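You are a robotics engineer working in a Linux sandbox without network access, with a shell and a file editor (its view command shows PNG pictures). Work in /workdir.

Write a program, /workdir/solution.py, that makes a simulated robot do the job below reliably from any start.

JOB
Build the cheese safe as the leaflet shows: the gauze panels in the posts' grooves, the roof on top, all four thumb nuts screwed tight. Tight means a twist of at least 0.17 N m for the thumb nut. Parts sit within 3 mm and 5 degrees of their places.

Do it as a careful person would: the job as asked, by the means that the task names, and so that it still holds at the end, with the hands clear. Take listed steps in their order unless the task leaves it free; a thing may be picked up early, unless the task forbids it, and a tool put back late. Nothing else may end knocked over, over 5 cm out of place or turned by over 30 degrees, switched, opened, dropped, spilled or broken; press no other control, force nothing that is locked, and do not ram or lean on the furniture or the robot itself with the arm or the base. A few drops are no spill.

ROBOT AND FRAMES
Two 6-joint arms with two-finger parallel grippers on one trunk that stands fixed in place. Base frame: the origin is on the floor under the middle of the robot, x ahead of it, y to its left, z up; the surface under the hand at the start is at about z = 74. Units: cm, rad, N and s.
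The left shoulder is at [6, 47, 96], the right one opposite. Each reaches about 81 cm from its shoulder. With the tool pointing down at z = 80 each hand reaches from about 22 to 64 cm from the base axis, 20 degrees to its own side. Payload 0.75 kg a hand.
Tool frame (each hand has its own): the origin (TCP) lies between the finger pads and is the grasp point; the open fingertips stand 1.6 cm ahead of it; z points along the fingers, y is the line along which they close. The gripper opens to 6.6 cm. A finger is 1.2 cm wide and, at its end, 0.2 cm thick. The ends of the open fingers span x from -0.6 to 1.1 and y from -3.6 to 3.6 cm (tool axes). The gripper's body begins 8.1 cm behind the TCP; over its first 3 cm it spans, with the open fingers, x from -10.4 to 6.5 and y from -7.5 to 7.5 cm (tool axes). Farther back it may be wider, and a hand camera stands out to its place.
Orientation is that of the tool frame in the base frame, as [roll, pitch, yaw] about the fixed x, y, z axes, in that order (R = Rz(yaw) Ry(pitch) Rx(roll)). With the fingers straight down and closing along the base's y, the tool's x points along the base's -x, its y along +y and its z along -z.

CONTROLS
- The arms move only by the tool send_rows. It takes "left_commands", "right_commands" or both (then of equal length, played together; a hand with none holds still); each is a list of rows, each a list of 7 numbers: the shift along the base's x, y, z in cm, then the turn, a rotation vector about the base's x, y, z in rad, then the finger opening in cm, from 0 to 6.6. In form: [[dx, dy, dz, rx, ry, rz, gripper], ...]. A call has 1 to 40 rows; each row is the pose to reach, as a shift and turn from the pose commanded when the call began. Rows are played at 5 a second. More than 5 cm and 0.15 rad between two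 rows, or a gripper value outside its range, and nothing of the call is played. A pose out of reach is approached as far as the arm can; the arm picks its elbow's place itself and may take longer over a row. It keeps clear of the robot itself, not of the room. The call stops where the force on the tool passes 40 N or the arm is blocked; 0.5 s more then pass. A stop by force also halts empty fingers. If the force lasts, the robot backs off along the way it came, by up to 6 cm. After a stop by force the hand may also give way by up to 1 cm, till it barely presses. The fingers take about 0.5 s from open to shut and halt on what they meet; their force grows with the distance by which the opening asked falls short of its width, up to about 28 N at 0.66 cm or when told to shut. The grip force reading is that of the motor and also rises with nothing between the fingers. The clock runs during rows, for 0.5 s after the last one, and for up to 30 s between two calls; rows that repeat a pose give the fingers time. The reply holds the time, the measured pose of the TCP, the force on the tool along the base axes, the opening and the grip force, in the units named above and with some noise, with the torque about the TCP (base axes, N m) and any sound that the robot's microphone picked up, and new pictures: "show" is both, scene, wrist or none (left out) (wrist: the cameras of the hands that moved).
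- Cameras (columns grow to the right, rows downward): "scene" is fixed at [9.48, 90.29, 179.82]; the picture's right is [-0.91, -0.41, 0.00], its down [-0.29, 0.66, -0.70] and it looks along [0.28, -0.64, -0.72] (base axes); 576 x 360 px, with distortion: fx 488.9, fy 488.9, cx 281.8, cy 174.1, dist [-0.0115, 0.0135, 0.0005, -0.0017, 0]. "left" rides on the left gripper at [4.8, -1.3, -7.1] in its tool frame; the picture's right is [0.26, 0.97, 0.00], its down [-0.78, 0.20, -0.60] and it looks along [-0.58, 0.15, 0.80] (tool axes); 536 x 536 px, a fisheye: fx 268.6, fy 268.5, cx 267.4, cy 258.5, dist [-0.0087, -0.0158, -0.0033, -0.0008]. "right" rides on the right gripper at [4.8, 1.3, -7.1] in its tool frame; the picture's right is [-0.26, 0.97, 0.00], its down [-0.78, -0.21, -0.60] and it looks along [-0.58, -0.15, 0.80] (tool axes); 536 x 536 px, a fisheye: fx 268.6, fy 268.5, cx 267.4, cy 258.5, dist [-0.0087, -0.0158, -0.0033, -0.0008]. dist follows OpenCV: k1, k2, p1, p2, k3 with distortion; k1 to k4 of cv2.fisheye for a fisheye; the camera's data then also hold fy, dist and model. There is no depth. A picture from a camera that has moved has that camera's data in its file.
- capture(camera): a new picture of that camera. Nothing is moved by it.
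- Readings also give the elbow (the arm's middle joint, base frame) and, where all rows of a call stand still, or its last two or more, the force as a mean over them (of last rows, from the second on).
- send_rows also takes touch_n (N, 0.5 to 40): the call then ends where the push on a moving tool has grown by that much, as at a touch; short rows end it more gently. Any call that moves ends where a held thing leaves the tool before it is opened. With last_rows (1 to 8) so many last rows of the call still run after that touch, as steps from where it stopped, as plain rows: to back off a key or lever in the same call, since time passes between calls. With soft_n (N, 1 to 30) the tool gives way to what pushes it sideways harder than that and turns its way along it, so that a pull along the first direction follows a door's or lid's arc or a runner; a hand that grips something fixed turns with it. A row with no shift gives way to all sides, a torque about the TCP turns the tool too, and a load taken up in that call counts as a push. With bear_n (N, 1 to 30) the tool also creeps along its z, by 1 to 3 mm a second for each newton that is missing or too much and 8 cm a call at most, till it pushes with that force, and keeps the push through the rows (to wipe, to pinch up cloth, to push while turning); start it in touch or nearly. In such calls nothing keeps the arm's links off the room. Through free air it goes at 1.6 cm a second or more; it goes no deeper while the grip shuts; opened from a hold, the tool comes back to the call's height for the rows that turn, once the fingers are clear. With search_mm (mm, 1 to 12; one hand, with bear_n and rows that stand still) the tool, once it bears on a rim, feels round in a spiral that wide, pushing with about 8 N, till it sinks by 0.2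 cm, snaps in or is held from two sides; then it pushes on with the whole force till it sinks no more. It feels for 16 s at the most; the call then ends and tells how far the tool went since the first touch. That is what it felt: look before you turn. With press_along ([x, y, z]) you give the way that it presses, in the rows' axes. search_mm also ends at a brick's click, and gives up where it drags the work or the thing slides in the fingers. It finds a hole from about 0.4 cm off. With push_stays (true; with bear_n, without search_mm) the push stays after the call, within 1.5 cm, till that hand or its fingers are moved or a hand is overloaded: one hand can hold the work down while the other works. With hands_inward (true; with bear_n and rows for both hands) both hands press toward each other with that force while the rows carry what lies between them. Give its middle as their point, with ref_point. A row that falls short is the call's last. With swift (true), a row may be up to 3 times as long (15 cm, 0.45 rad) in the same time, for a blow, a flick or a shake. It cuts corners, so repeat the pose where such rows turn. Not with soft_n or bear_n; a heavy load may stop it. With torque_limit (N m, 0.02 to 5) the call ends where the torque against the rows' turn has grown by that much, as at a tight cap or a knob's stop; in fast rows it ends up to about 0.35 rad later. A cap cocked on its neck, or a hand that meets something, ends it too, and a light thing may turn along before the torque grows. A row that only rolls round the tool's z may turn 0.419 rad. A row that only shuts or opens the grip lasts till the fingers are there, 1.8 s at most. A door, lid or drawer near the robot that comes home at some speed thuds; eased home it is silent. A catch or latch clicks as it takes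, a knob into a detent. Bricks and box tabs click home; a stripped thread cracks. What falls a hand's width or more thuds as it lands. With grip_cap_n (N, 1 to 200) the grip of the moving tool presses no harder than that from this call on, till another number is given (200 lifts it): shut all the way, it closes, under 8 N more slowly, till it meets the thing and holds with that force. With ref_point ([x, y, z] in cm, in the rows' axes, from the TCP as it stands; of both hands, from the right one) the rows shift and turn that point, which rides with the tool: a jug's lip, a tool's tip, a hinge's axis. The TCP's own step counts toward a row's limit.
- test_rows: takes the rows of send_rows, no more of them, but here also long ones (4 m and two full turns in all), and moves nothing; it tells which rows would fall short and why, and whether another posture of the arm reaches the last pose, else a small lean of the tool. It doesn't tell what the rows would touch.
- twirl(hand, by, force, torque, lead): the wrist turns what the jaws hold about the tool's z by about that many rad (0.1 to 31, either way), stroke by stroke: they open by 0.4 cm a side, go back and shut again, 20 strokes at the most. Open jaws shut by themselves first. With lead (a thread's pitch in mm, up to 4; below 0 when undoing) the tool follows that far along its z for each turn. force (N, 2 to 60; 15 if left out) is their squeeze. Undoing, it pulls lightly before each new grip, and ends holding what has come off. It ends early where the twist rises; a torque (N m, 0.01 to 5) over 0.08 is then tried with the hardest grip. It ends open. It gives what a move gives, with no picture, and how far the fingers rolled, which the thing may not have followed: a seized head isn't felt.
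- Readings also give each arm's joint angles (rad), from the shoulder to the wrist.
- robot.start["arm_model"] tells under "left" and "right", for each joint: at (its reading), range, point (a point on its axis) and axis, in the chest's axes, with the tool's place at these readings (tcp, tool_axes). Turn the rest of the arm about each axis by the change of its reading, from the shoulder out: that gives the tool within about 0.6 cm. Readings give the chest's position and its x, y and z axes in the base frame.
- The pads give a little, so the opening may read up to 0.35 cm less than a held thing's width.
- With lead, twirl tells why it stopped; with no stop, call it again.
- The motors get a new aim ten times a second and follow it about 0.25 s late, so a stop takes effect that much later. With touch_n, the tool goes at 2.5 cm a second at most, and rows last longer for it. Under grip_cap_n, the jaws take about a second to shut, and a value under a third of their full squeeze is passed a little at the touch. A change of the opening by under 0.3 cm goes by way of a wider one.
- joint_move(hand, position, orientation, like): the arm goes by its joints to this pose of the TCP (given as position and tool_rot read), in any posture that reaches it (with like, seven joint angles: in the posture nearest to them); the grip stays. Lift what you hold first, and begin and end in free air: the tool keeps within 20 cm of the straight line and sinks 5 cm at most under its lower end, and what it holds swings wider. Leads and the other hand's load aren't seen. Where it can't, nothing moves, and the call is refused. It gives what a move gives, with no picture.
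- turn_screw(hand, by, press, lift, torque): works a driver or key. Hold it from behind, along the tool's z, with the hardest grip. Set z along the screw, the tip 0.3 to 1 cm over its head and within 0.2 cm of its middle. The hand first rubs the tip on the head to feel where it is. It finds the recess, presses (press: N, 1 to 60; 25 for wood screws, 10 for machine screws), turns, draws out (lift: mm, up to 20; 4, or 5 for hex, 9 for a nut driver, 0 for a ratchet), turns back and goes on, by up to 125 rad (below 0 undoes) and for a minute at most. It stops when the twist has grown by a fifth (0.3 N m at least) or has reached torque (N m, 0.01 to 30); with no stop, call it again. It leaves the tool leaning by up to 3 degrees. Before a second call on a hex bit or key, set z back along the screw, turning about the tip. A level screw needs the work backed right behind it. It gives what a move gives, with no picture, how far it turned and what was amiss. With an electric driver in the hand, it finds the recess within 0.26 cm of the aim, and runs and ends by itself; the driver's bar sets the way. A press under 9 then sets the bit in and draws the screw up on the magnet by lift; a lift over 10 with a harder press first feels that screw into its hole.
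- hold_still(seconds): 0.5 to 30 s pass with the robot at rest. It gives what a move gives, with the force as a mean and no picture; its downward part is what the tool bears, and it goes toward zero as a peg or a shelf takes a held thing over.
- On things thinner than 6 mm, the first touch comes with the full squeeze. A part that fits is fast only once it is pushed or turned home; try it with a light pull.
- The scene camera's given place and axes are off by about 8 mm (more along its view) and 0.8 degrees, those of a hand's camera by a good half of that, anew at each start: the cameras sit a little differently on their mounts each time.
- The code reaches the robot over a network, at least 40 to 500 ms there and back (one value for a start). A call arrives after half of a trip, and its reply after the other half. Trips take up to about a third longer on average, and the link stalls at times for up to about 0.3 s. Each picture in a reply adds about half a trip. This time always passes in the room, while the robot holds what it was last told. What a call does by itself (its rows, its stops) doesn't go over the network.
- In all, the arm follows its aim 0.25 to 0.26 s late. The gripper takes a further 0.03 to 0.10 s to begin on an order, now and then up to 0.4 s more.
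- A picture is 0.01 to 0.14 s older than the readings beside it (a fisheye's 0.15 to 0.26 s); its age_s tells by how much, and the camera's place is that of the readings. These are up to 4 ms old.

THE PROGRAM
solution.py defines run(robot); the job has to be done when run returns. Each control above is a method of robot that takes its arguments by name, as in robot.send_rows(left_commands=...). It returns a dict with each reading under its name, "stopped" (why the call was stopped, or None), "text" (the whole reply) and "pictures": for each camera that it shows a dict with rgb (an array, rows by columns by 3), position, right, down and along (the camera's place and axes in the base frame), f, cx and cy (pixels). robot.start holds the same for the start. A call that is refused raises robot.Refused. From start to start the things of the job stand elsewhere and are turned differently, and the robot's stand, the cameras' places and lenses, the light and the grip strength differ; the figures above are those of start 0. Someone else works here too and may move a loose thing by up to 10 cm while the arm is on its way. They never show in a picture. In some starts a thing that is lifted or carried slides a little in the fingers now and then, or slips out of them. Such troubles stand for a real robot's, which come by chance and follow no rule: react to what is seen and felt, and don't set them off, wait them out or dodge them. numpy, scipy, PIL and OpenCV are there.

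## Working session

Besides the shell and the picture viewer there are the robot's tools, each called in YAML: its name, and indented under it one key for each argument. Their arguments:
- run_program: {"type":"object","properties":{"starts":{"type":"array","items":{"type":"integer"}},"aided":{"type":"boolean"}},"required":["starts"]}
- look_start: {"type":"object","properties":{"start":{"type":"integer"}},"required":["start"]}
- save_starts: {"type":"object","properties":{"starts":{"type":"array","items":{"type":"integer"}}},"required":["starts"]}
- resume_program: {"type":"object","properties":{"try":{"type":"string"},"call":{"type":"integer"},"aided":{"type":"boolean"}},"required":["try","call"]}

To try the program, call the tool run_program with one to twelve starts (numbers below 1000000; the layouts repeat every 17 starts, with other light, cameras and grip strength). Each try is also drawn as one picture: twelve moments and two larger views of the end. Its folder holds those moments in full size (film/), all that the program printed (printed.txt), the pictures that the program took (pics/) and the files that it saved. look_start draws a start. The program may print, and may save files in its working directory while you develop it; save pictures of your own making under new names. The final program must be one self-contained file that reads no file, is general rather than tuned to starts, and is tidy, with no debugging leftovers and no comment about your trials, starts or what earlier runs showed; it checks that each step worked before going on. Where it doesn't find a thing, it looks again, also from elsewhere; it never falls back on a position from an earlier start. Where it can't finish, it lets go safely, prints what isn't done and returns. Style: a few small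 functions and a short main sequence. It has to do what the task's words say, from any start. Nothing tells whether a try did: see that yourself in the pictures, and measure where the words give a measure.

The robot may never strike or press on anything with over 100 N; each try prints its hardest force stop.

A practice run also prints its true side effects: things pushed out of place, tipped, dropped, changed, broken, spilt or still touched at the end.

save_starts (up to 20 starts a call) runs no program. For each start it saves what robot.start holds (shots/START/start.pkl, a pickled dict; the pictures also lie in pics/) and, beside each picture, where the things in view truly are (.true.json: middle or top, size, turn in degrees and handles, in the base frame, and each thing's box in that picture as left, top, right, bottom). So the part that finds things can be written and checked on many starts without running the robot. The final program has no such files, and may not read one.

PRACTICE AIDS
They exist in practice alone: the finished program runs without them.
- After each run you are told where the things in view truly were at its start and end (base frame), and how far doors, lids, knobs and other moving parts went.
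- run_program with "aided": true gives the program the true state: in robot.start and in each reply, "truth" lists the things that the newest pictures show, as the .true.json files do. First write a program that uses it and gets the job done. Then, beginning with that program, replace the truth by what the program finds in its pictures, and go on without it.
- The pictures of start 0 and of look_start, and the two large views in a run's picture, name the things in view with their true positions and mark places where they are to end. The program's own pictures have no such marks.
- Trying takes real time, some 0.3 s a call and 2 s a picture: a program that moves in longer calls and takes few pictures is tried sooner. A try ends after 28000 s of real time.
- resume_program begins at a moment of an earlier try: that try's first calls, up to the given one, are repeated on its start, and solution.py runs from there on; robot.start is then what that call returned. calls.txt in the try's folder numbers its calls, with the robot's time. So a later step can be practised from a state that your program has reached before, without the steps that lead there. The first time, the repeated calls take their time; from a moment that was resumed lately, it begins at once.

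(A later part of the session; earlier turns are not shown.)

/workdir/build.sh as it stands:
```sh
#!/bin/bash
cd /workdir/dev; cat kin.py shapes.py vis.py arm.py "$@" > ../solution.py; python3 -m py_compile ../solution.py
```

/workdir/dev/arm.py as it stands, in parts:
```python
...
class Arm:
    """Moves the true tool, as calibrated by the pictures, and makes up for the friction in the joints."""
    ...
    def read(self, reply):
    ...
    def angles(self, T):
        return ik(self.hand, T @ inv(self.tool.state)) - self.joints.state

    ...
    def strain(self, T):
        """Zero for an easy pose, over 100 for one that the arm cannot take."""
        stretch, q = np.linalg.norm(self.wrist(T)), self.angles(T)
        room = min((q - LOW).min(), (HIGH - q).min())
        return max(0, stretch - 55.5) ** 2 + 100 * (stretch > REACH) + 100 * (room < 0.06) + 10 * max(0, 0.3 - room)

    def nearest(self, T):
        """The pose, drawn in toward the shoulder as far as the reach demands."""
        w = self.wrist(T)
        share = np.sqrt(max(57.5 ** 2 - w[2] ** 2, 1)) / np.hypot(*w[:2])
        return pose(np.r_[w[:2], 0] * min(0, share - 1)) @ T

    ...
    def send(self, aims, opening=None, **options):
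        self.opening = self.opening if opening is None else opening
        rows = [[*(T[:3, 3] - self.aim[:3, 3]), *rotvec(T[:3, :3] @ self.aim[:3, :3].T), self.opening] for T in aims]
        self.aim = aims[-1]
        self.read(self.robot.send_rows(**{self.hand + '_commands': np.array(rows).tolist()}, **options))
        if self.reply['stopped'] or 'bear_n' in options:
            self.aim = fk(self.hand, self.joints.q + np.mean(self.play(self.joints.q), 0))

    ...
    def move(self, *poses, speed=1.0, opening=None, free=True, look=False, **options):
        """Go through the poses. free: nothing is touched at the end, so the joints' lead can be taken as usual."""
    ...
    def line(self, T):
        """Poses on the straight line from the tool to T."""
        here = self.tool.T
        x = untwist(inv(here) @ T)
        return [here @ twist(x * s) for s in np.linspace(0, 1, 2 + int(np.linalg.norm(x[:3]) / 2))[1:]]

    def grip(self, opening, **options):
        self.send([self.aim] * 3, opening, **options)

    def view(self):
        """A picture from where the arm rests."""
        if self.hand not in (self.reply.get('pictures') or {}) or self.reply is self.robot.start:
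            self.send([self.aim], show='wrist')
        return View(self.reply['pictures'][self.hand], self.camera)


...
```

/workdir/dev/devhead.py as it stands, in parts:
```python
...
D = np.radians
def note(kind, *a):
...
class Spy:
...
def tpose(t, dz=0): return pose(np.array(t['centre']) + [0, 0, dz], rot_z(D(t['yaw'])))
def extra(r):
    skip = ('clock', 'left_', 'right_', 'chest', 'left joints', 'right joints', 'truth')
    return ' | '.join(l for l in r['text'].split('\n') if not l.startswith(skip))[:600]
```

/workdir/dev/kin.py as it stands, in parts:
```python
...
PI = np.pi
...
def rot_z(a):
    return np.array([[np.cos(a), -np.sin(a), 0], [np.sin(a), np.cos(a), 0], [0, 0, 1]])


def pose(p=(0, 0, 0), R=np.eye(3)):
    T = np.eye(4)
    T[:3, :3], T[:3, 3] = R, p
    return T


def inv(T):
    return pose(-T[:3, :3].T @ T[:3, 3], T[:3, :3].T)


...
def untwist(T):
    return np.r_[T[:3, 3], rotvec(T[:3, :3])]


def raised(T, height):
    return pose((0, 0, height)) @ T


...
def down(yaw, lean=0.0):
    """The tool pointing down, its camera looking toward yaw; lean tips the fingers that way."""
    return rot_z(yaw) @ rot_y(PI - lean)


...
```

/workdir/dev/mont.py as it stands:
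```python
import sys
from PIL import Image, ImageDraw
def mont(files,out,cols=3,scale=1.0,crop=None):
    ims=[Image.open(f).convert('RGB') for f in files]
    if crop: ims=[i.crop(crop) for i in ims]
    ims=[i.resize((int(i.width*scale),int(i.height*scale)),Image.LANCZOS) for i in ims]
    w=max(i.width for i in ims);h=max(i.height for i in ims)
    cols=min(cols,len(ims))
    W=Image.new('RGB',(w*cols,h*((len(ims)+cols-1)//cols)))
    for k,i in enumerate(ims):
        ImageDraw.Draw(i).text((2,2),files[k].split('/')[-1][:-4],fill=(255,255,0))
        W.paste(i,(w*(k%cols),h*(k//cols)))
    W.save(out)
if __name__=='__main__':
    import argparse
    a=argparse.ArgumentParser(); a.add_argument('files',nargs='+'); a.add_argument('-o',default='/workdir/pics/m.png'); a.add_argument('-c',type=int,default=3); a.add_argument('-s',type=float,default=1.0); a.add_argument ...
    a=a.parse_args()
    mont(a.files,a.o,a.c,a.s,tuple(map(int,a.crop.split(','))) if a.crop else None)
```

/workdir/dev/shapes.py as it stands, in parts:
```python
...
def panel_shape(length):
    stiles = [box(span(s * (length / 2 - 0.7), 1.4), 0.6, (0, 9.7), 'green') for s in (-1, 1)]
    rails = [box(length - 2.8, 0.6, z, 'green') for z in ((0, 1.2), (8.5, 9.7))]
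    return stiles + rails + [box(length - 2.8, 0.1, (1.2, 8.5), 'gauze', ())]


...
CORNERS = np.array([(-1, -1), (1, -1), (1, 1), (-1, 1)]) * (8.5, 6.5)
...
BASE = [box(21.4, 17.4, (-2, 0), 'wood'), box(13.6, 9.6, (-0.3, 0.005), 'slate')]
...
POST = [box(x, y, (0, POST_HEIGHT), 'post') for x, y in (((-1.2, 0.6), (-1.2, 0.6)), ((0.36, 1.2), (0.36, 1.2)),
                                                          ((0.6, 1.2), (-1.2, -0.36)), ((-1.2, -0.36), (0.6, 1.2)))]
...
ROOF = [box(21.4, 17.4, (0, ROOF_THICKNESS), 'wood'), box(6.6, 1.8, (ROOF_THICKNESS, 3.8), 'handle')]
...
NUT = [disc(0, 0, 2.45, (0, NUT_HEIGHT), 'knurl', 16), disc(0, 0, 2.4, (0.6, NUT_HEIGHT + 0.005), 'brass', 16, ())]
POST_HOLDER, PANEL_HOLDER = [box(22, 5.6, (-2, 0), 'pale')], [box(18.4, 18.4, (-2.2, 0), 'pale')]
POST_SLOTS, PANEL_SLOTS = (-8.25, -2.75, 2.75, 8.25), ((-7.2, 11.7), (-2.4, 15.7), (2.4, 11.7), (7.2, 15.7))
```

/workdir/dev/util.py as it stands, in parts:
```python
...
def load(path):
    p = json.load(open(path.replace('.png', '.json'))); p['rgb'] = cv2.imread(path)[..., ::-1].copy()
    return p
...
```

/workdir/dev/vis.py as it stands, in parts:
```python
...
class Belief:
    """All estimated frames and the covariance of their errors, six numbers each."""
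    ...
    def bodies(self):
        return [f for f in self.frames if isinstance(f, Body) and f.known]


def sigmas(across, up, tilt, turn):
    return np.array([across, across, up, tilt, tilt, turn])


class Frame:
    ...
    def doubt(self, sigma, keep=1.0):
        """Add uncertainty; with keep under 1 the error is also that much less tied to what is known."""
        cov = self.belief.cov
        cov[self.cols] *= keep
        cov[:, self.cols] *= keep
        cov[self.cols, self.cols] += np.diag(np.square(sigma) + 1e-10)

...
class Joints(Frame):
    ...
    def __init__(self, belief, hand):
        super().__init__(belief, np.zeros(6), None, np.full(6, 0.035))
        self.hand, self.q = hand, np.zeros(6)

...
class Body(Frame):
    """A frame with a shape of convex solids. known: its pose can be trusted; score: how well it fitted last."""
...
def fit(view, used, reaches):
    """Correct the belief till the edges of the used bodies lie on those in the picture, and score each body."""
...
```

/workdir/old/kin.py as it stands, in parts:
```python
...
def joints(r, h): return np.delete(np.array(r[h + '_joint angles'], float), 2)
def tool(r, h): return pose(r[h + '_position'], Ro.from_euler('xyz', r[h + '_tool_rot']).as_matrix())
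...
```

View /workdir/pics/m.png

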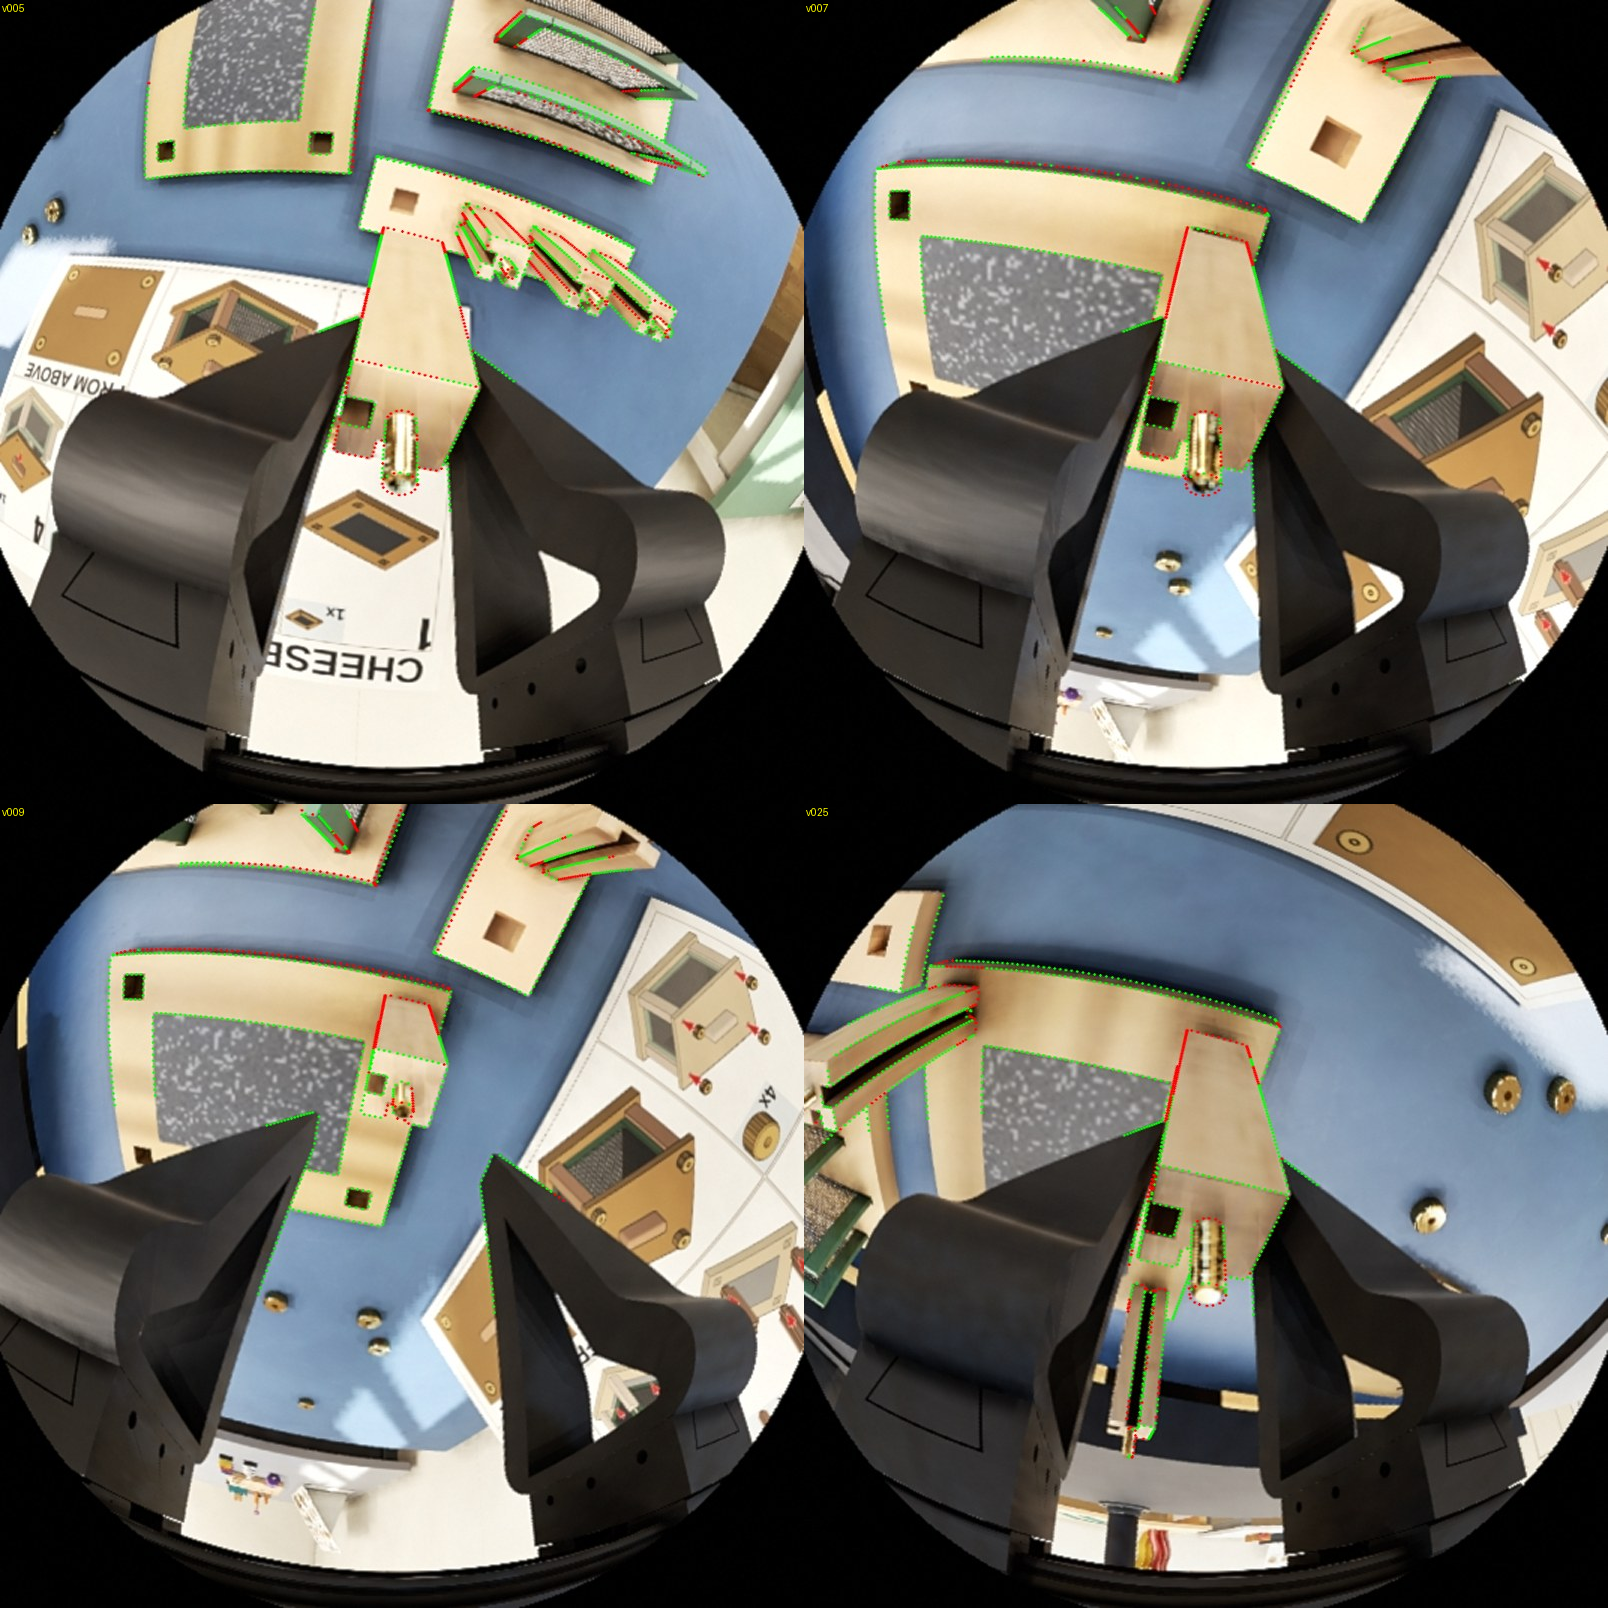

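```bash
cd /workdir
sed -i 's/np.full(6, 0.035)/np.full(6, 0.05)/' dev/vis.py
cat >> dev/devhead.py <<'E'
def dump_state(B, arms, more=None):
    ix = {id(f): i for i, f in enumerate(B.frames)}
    S = dict(cov=B.cov, frames=[(f.state, ix.get(id(f.parent)), getattr(f, 'known', None)) for f in B.frames], arms=[(a.aim, a.opening, a.joints.q) for a in arms], more=more)
    pickle.dump(S, open('state%03d.pkl' % Spy.calls, 'wb')); print('STATE', Spy.calls)
def load_state(B, arms, path):
    S = pickle.load(open(path, 'rb')); B.cov = S['cov']
    for f, (s, p, k) in zip(B.frames, S['frames']):
        f.state, f.parent = s, None if p is None else B.frames[p]
        if k is not None: f.known = k
    for a, (aim, o, q) in zip(arms, S['arms']): a.aim, a.opening, a.joints.q = aim, o, q; a.read(a.reply)
    return S['more']
E
cat > dev/exp6.py <<'E'
def main(robot):
    B=Belief(); L=Arm(robot,B,'left'); R=Arm(robot,B,'right')
    tr={t['name']:t for t in truth0}
    def mk(n,sh,t,dz):
        b=Body(B,n,sh,tpose(t,dz),None,sigmas(.3,.03,.001,.03)); b.known=True; return b
    base=mk('base',BASE,tr['cheese safe base'],1); ph=mk('ph',POST_HOLDER,tr['post holder'],1); nh=mk('nh',PANEL_HOLDER,tr['panel holder'],1.1)
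    roof=mk('roof',ROOF,tr['cheese safe roof'],-1.9); nuts=[mk('nut',NUT,t,-.6) for t in truth0 if 'nut' in t['name']]
    posts=[Body(B,'post',POST,pose((x,0,0)),ph,sigmas(.05,.02,.01,.02)) for x in POST_SLOTS]
    pan=[Body(B,'panel',panel_shape(l),pose((0,y,-1.7)),nh,sigmas(.1,.02,.02,.005)) for y,l in PANEL_SLOTS]
    def look(A,reach=(8,4,3),first=None):
        v=A.view()
        for b in (base,): b.doubt(sigmas(.02,.003,0,.001))
        A.joints.doubt(np.full(6,3e-4))
        if first: fit(v,A.fingers,(20,8,4,3)); fit(v,[first],(40,16,8,4))
        used=[b for b in B.bodies() if np.linalg.norm(b.T[:3,3]-A.camera.T[:3,3])<35 and (b.name!='finger' or b in A.fingers)]
        fit(v,used,reach); note('view',v,A,used)
    def plan(part,grips,goals,arms,lift=3):
        best=min(((A.strain(part.T@G)+A.strain(raised(part.T@G,3))+A.strain(T@G)+A.strain(raised(T@G,lift))+10*(1-abs(G[2,2]))+.1*abs(A.angles(part.T@G)[5])+.1*abs(A.angles(T@G)[5]),i,j,k) for i,A in enumerate(arms) for j,G in enumerate(grips) for k,T in enumerate(goals)))
        print('plan',best); return arms[best[1]],grips[best[2]],best[3]
    def pick(A,part,G,opening,lift):
        A.move(A.nearest(raised(part.T@G,max(97-part.T[2,3]-G[2,3],6))),raised(part.T@G,5),opening=opening,look=True); look(A)
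        A.move(*A.line(part.T@G),speed=.4); print('grasp err',untwist(inv(part.T@G)@A.tool.T))
        A.grip(0); print('gap',A.gap,A.reply[A.hand+'_grip_force'])
        part.put(part.T,A.tool,sigmas(.15,.1,.02,.04))
        T=A.tool.T; A.move(raised(T,1),raised(T,2),raised(T,3),A.nearest(raised(T,lift)),speed=.6,look=True); look(A,(12,6,4,3)); print('grip',untwist(G@part.state),A.gap)
    def put(A,part,seat,parent,depth,off,opening,release=True):
        goal=lambda h,o=off:(parent.T if parent else np.eye(4))@raised(seat,h)@pose(o)@inv(part.state)
        A.move(A.nearest(goal(max(13,depth+3))),goal(depth+2),look=True); part.doubt(sigmas(.03,.03,.005,.005)); look(A); print('grip',untwist(part.state))
        A.move(*A.line(goal(depth+.5)),speed=.3); print('before',untwist(inv(goal(0,(0,0,0))@part.state)@part.T))
        A.move(*A.line(goal(depth-1)),speed=.15,free=False); e=untwist(inv(goal(0,(0,0,0))@part.state)@part.T); print('entered',e,A.reply[A.hand+'_contact_force'],extra(A.reply))
        if e[2]>depth-.3 and depth>1:
            A.send([A.aim]*3,bear_n=8,search_mm=4,show='wrist'); e=untwist(inv(goal(0,(0,0,0))@part.state)@part.T); print('search',e,extra(A.reply))
        if depth>1:
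            A.move(*A.line(goal(-.6,(0,0,0))),speed=.3,free=False,look=True); print('down',untwist(inv(goal(0,(0,0,0))@part.state)@part.T),A.reply[A.hand+'_contact_force'],extra(A.reply))
        if not release: return
        T=goal(0,(0,0,0))@part.state
        A.grip(opening); part.put(T,parent,sigmas(.08,.05,.01,.01))
        A.move(*A.line(A.nearest(raised(A.tool.T,7))),look=True); base.doubt(sigmas(.1,0,0,.01)); look(A); print('placed',untwist(inv(seat)@part.state))
    R.move(pose([25,-40,100],down(0)))
    c=base.T[:3,3]; az=np.arctan2(c[1]-47,c[0]-6)
    L.move(pose([30,25,102],down(az)))
    for k,(d,yaw,lean) in enumerate((((-3,0,22),0,0),((0,0,22),120,10),((0,0,22),-120,10))):
        L.move(pose(c+rot_z(az)@d,down(az+D(yaw),D(lean))),look=True); look(L,(12,6,4,3),first=base if k==0 else None)
    print(L.joints.state)
    for k,post in enumerate(posts[::-1]):
        seat=pose(np.r_[CORNERS[k],0],rot_z(k*PI/2))
        A,G,_=plan(post,[pose((0,0,8.6),down(a*PI/2))@pose((-.3,0,0)) for a in range(4)],[base.T@seat],[L])
        pick(A,post,G,4.5,14); put(A,post,seat,base,1.3,(0,0,0),4.5)
    dump_state(B,[L,R])
    for panel,k,off in zip(pan,(1,0,3,2),((0,0,0),(0,.15,0),(.15,0,0),(.2,.2,0))):
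        seats=[pose(np.r_[(CORNERS[k]+CORNERS[(k+1)%4])/2,0],rot_z(k*PI/2+a)) for a in (0,PI)]
        A,G,j=plan(panel,[pose((0,0,9.1),down(a*PI,D(l))) for a in range(2) for l in (0,15,30)],[base.T@s for s in seats],[L],12)
        pick(A,panel,G,3,14.5); put(A,panel,seats[j],base,9.8,off,3)
        dump_state(B,[L,R])
    seats=[pose((0,0,9.8),rot_z(a)) for a in (0,PI)]
    A,G,j=plan(roof,[pose((0,0,2.9),down(a*PI,D(l))) for a in range(2) for l in (0,15,25,35,45)],[base.T@s for s in seats],[L])
    pick(A,roof,G,5,17); put(A,roof,seats[j],base,1.6,(0,0,0),5)
    dump_state(B,[L,R])
import json
truth0=json.load(open('/workdir/shots/9/pics/000_scene.true.json'))['things']
E
./build.sh devhead.py exp6.py
```

```text
(no output)
```

run_program:
  starts: [9]
  aided: true

```text
start 9: the program ran to its end; ended at 346 s after 100 calls; force stops 0; side effects: none; picture: runs/008_start9/film.png
truly, at the start (base frame, cm): cheese safe base middle [38.7, 16.8, 75.0], turned -174.0 degrees; corner post middle [50.5, 47.4, 81.0], turned -92.0 degrees; corner post middle [50.3, 41.9, 81.0], turned -92.0 degrees; corner post middle [50.1, 36.4, 81.0], turned -92.0 degrees; corner post middle [49.9, 30.9, 81.0], turned -92.0 degrees; short gauze panel middle [25.9, 39.6, 79.3], turned -88.0 degrees; long gauze panel middle [30.7, 39.8, 79.3], turned -88.0 degrees; short gauze panel middle [35.5, 40.0, 79.3], turned -88.0 degrees; long gauze panel middle [40.3, 40.1, 79.3], turned -88.0 degrees; cheese safe roof middle [29.5, -15.1, 75.9], turned -98.0 degrees; thumb nut middle [56.0, -10.3, 74.6], turned -16.0 degrees; thumb nut middle [50.7, -33.1, 74.6], turned 157.0 degrees; thumb nut middle [53.2, -5.0, 74.6], turned 65.0 degrees; thumb nut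 middle [43.5, -5.9, 74.6], turned 90.0 degrees; panel holder middle [33.1, 39.9, 75.1], turned -88.0 degrees; post holder middle [50.2, 39.1, 75.0], turned -92.0 degrees
truly, at the end (base frame, cm): cheese safe base middle [38.8, 16.8, 75.0], turned -174.0 degrees; corner post middle [48.9, 10.6, 81.4], turned 95.0 degrees; corner post middle [30.9, 8.7, 81.2], turned 5.0 degrees; corner post middle [47.3, 24.4, 81.3], turned -175.0 degrees; long gauze panel middle [38.1, 23.7, 81.0], turned 5.0 degrees; short gauze panel middle [47.9, 17.8, 81.1], turned -83.0 degrees; long gauze panel middle [40.7, 9.2, 84.8], turned -12.0 degrees; cheese safe roof middle [32.4, 15.3, 88.7], turned 26.0 degrees; thumb nut middle [56.0, -10.3, 74.6], turned -16.0 degrees; thumb nut middle [50.7, -33.1, 74.6], turned 157.0 degrees; thumb nut middle [53.2, -5.0, 74.6], turned 65.0 degrees; thumb nut middle [43.5, -5.9, 74.6], turned 90.0 degrees; leaflet middle [67.7, 17.6, 87.3], turned -89.0 degrees; panel holder middle [33.1, 39.9, 75.1], turned -88.0 degrees; post holder middle [50.1, 39.1, 75.0], turned -93.0 degrees

  v030 c78 l finger:1.00/52 finger:0.96/50 base:0.99/209 ph:0.80/71 post:0.76/168 post:0.70/44 post:0.21/28 post:0.66/95 panel:0.52/129 panel:0.59/256 panel:0.79/255
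placed [ 0.05  -0.019 -0.002  0.002  0.007  0.003]
STATE 78
plan (np.float64(0.22521453095662797), 0, 0, 0)
  v031 c79 l finger:0.90/52 finger:0.90/50 base:0.56/52 ph:0.96/167 nh:0.90/144 post:0.60/101 panel:0.64/107 panel:0.55/292
grasp err [-0.034  0.025  0.107 -0.001 -0.003  0.002]
gap 0.49 31.7
  v032 c82 l finger:1.00/14 finger:1.00/16 ph:0.99/142 nh:1.00/109 panel:0.61/317
grip [-0.002  0.017  0.07   0.003 -0.     0.002] 0.49
  v033 c83 l finger:0.93/14 finger:1.00/14 base:0.99/106 nut:0.74/27 post:0.13/23 post:0.47/74 post:0.56/124 post:0.74/19 panel:0.73/110 panel:0.80/192 panel:0.54/28 panel:0.72/321
grip [0.023 0.01  9.067 0.    3.135 0.001]
before [ 0.39   0.258 10.145  0.001 -0.004  0.002]
entered [ 0.34  -0.049  9.714 -0.011 -0.012 -0.003] [7.4, -8.6, 18.8] 
  STOP c86 stopped in row 3 (left hand): it sank and bears again, or is held from two sides; the commanded pose is now the measured one
search [ 0.443 -0.522  6.95  -0.012 -0.017  0.01 ] the left tool went since the first touch: [0.12, -0.46, -2.77] | stopped in row 3 (left hand): it sank and bears again, or is held from two sides; the commanded pose is now the measured one
down [ 0.081 -1.38   2.253 -0.049 -0.019  0.006] [-1.7, -4.3, 32.8] 
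  v034 c89 l finger:0.81/52 finger:0.98/50 base:0.93/172 roof:1.00/75 nut:0.48/27 post:0.14/125 post:0.17/179 post:0.19/114 post:0.17/6 panel:0.22/195 panel:0.65/193 panel:0.16/76 panel:0.08/342
placed [-0.005  0.024  0.001 -0.004 -0.001  0.007]
STATE 89
plan (np.float64(5.099792979246018), 0, 4, 1)
  v035 c90 l finger:0.63/51 finger:0.96/47 roof:0.01/399
grasp err [ 0.237 -0.012 -0.007 -0.     0.005  0.001]
gap 1.08 32.5
  v036 c93 l finger:1.00/9 finger:1.00/12 roof:0.05/219
grip [ 0.14  -0.14   0.188 -0.021 -0.007 -0.011] 1.08
  STOP c94 stopped in row 40 (left hand): the held thing left the tool; the commanded pose is now the measured one
  v037 c95 l roof:0.16/184
grip [ 1.809 -0.176  2.007  0.02  -2.371 -0.033]
before [ 0.064  0.011  2.182  0.001 -0.004 -0.005]
entered [ 0.041 -0.155  1.015 -0.002 -0.005 -0.003] [2.4, -3.5, 10.4] 
down [ 0.296 -0.514  1.067 -0.031 -0.02   0.002] [-2.0, 0.3, 20.6] 
  v038 c100 l finger:0.75/51 finger:0.98/47 nh:0.82/28 roof:0.03/319 post:0.38/13 post:0.58/12
placed [ 0.013  0.095  0.015 -0.004  0.002 -0.002]
STATE 100
calls 100 real 496 in calls 477
```

```bash
cd /workdir; grep -v '^  v0' runs/008_start9/printed.txt | cut -c1-220 | head -90
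```

```text
[-0.049 -0.012  0.012  0.116  0.004 -0.016]
plan (np.float64(0.126771921843671), 0, 1, 0)
grasp err [-0.003 -0.104 -0.091  0.003 -0.004  0.008]
gap 2.31 31.6
grip [-0.144 -0.04   0.05  -0.007  0.019  0.013] 2.31
grip [ 0.337  0.151  8.557  2.191 -2.223  0.012]
before [-0.131 -0.028  1.85   0.001  0.    -0.003]
entered [ 0.029 -0.042  0.417  0.001  0.001  0.005] [5.2, -1.5, 5.3] 
down [-0.138  0.055  0.014  0.003  0.008  0.003] [4.8, -3.0, 17.0] 
placed [-0.01   0.011  0.008 -0.003  0.002 -0.002]
plan (np.float64(0.11434159466400674), 0, 1, 0)
grasp err [ 0.065 -0.018  0.03   0.004 -0.001  0.001]
gap 2.34 32.0
grip [-0.139  0.007  0.11  -0.004  0.019 -0.01 ] 2.34
grip [ 0.259  0.147  8.48   2.224 -2.199  0.021]
before [ 0.088 -0.011  1.919  0.003 -0.002  0.005]
entered [-0.074  0.043  0.23  -0.001  0.004  0.001] [1.1, -3.1, 5.6] 
down [ 0.079  0.205  0.023  0.004 -0.005 -0.006] [1.4, -0.5, 25.6] 
placed [-0.02  -0.009 -0.005  0.001 -0.001  0.   ]
plan (np.float64(0.25499312990685336), 0, 0, 0)
grasp err [-0.25   0.036 -0.014 -0.002 -0.004  0.003]
gap 2.29 32.4
grip [-0.334 -0.005  0.069 -0.004  0.012 -0.003] 2.29
grip [ 0.655 -0.013  8.512  0.006 -3.133 -0.008]
before [ 0.078 -0.027  1.837 -0.001  0.004  0.004]
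entered [ 0.01  -0.021  0.174  0.     0.001 -0.001] [2.3, -3.6, 4.4] 
down [ 0.186 -0.152 -0.016 -0.007 -0.006 -0.003] [5.3, -6.7, 15.3] 
placed [ 0.011 -0.009  0.005  0.001  0.     0.001]
plan (np.float64(0.8217047501585328), 0, 1, 0)
grasp err [-0.016 -0.096 -0.005 -0.006  0.005 -0.002]
gap 2.34 31.9
grip [-0.087 -0.033  0.132  0.     0.011 -0.014] 2.34
grip [ 0.308  0.102  8.453  2.23  -2.201  0.016]
before [-0.002  0.001  1.526 -0.002 -0.002 -0.004]
entered [-0.051 -0.023  0.475  0.002  0.004  0.005] [3.9, -4.3, 4.9] 
down [-0.075 -0.056  0.033 -0.003  0.006  0.002] [-2.4, 2.9, 9.5] 
placed [-0.037 -0.014 -0.002 -0.001 -0.002 -0.   ]
STATE 48
plan (np.float64(0.1703926364473763), 0, 0, 0)
grasp err [-0.173 -0.118 -0.113 -0.    -0.002  0.006]
gap 0.49 31.6
grip [-0.209  0.001 -0.094  0.003  0.006 -0.007] 0.49
grip [ 0.208 -0.012  9.23   0.011 -3.14   0.   ]
before [-0.11   0.177 10.253  0.009  0.    -0.003]
entered [ 0.027 -0.057  8.897  0.    -0.005  0.004] [1.4, -3.3, 5.3] 
down [-0.022  0.174 -0.011  0.004  0.001 -0.006] [1.8, -3.0, 16.8] 
placed [-0.016  0.031 -0.001  0.     0.    -0.005]
STATE 58
plan (np.float64(0.1975434058390762), 0, 0, 1)
grasp err [-0.112  0.026 -0.12  -0.004 -0.     0.   ]
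gap 0.5 32.1
grip [-0.012 -0.023 -0.111 -0.     0.001  0.001] 0.46
grip [ 0.041 -0.038  9.237 -0.003  3.133  0.01 ]
before [-0.026 -0.032 10.364 -0.007 -0.004 -0.002]
entered [ 0.12   0.158  8.759  0.001  0.002 -0.006] [1.4, -2.6, 5.9] 
down [ 0.124 -0.112 -0.058  0.002 -0.003 -0.001] [3.3, -4.2, 20.4] 
placed [ 0.086  0.004 -0.005 -0.     0.007 -0.001]
STATE 68
plan (np.float64(0.2091669824328658), 0, 0, 1)
grasp err [-0.094  0.07  -0.03   0.002 -0.007 -0.   ]
gap 0.47 32.1
grip [-0.134  0.009 -0.051  0.004  0.003 -0.001] 0.47
grip [ 0.15  -0.009  9.161  0.002 -3.139  0.002]
before [ 0.059  0.15  10.335  0.003  0.001  0.004]
entered [ 0.204 -0.019  8.705 -0.003  0.003 -0.002] [5.3, -3.3, 6.9] 
down [ 0.168  0.215  0.002  0.007 -0.004 -0.002] [9.1, -6.4, 16.4] 
placed [ 0.05  -0.019 -0.002  0.002  0.007  0.003]
STATE 78
plan (np.float64(0.22521453095662797), 0, 0, 0)
grasp err [-0.034  0.025  0.107 -0.001 -0.003  0.002]
gap 0.49 31.7
grip [-0.002  0.017  0.07   0.003 -0.     0.002] 0.49
grip [0.023 0.01  9.067 0.    3.135 0.001]
before [ 0.39   0.258 10.145  0.001 -0.004  0.002]
entered [ 0.34  -0.049  9.714 -0.011 -0.012 -0.003] [7.4, -8.6, 18.8] 
  STOP c86 stopped in row 3 (left hand): it sank and bears again, or is held from two sides; the commanded pose is now the measured one
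search [ 0.443 -0.522  6.95  -0.012 -0.017  0.01 ] the left tool went since the first touch: [0.12, -0.46, -2.77] | stopped in row 3 (left hand): it sank and bears again, or is held from two sides; the commanded pose is 
down [ 0.081 -1.38   2.253 -0.049 -0.019  0.006] [-1.7, -4.3, 32.8] 
placed [-0.005  0.024  0.001 -0.004 -0.001  0.007]
STATE 89
plan (np.float64(5.099792979246018), 0, 4, 1)
grasp err [ 0.237 -0.012 -0.007 -0.     0.005  0.001]
gap 1.08 32.5
grip [ 0.14  -0.14   0.188 -0.021 -0.007 -0.011] 1.08
  STOP c94 stopped in row 40 (left hand): the held thing left the tool; the commanded pose is now the measured one
grip [ 1.809 -0.176  2.007  0.02  -2.371 -0.033]
before [ 0.064  0.011  2.182  0.001 -0.004 -0.005]
entered [ 0.041 -0.155  1.015 -0.002 -0.005 -0.003] [2.4, -3.5, 10.4] 
down [ 0.296 -0.514  1.067 -0.031 -0.02   0.002] [-2.0, 0.3, 20.6] 
placed [ 0.013  0.095  0.015 -0.004  0.002 -0.002]
```

```bash
cd /workdir; P=runs/008_start9; python3 dev/mont.py $P/v021.jpg $P/v033.jpg $P/v034.jpg $P/v035.jpg -c 2
```

```text
(no output)
```

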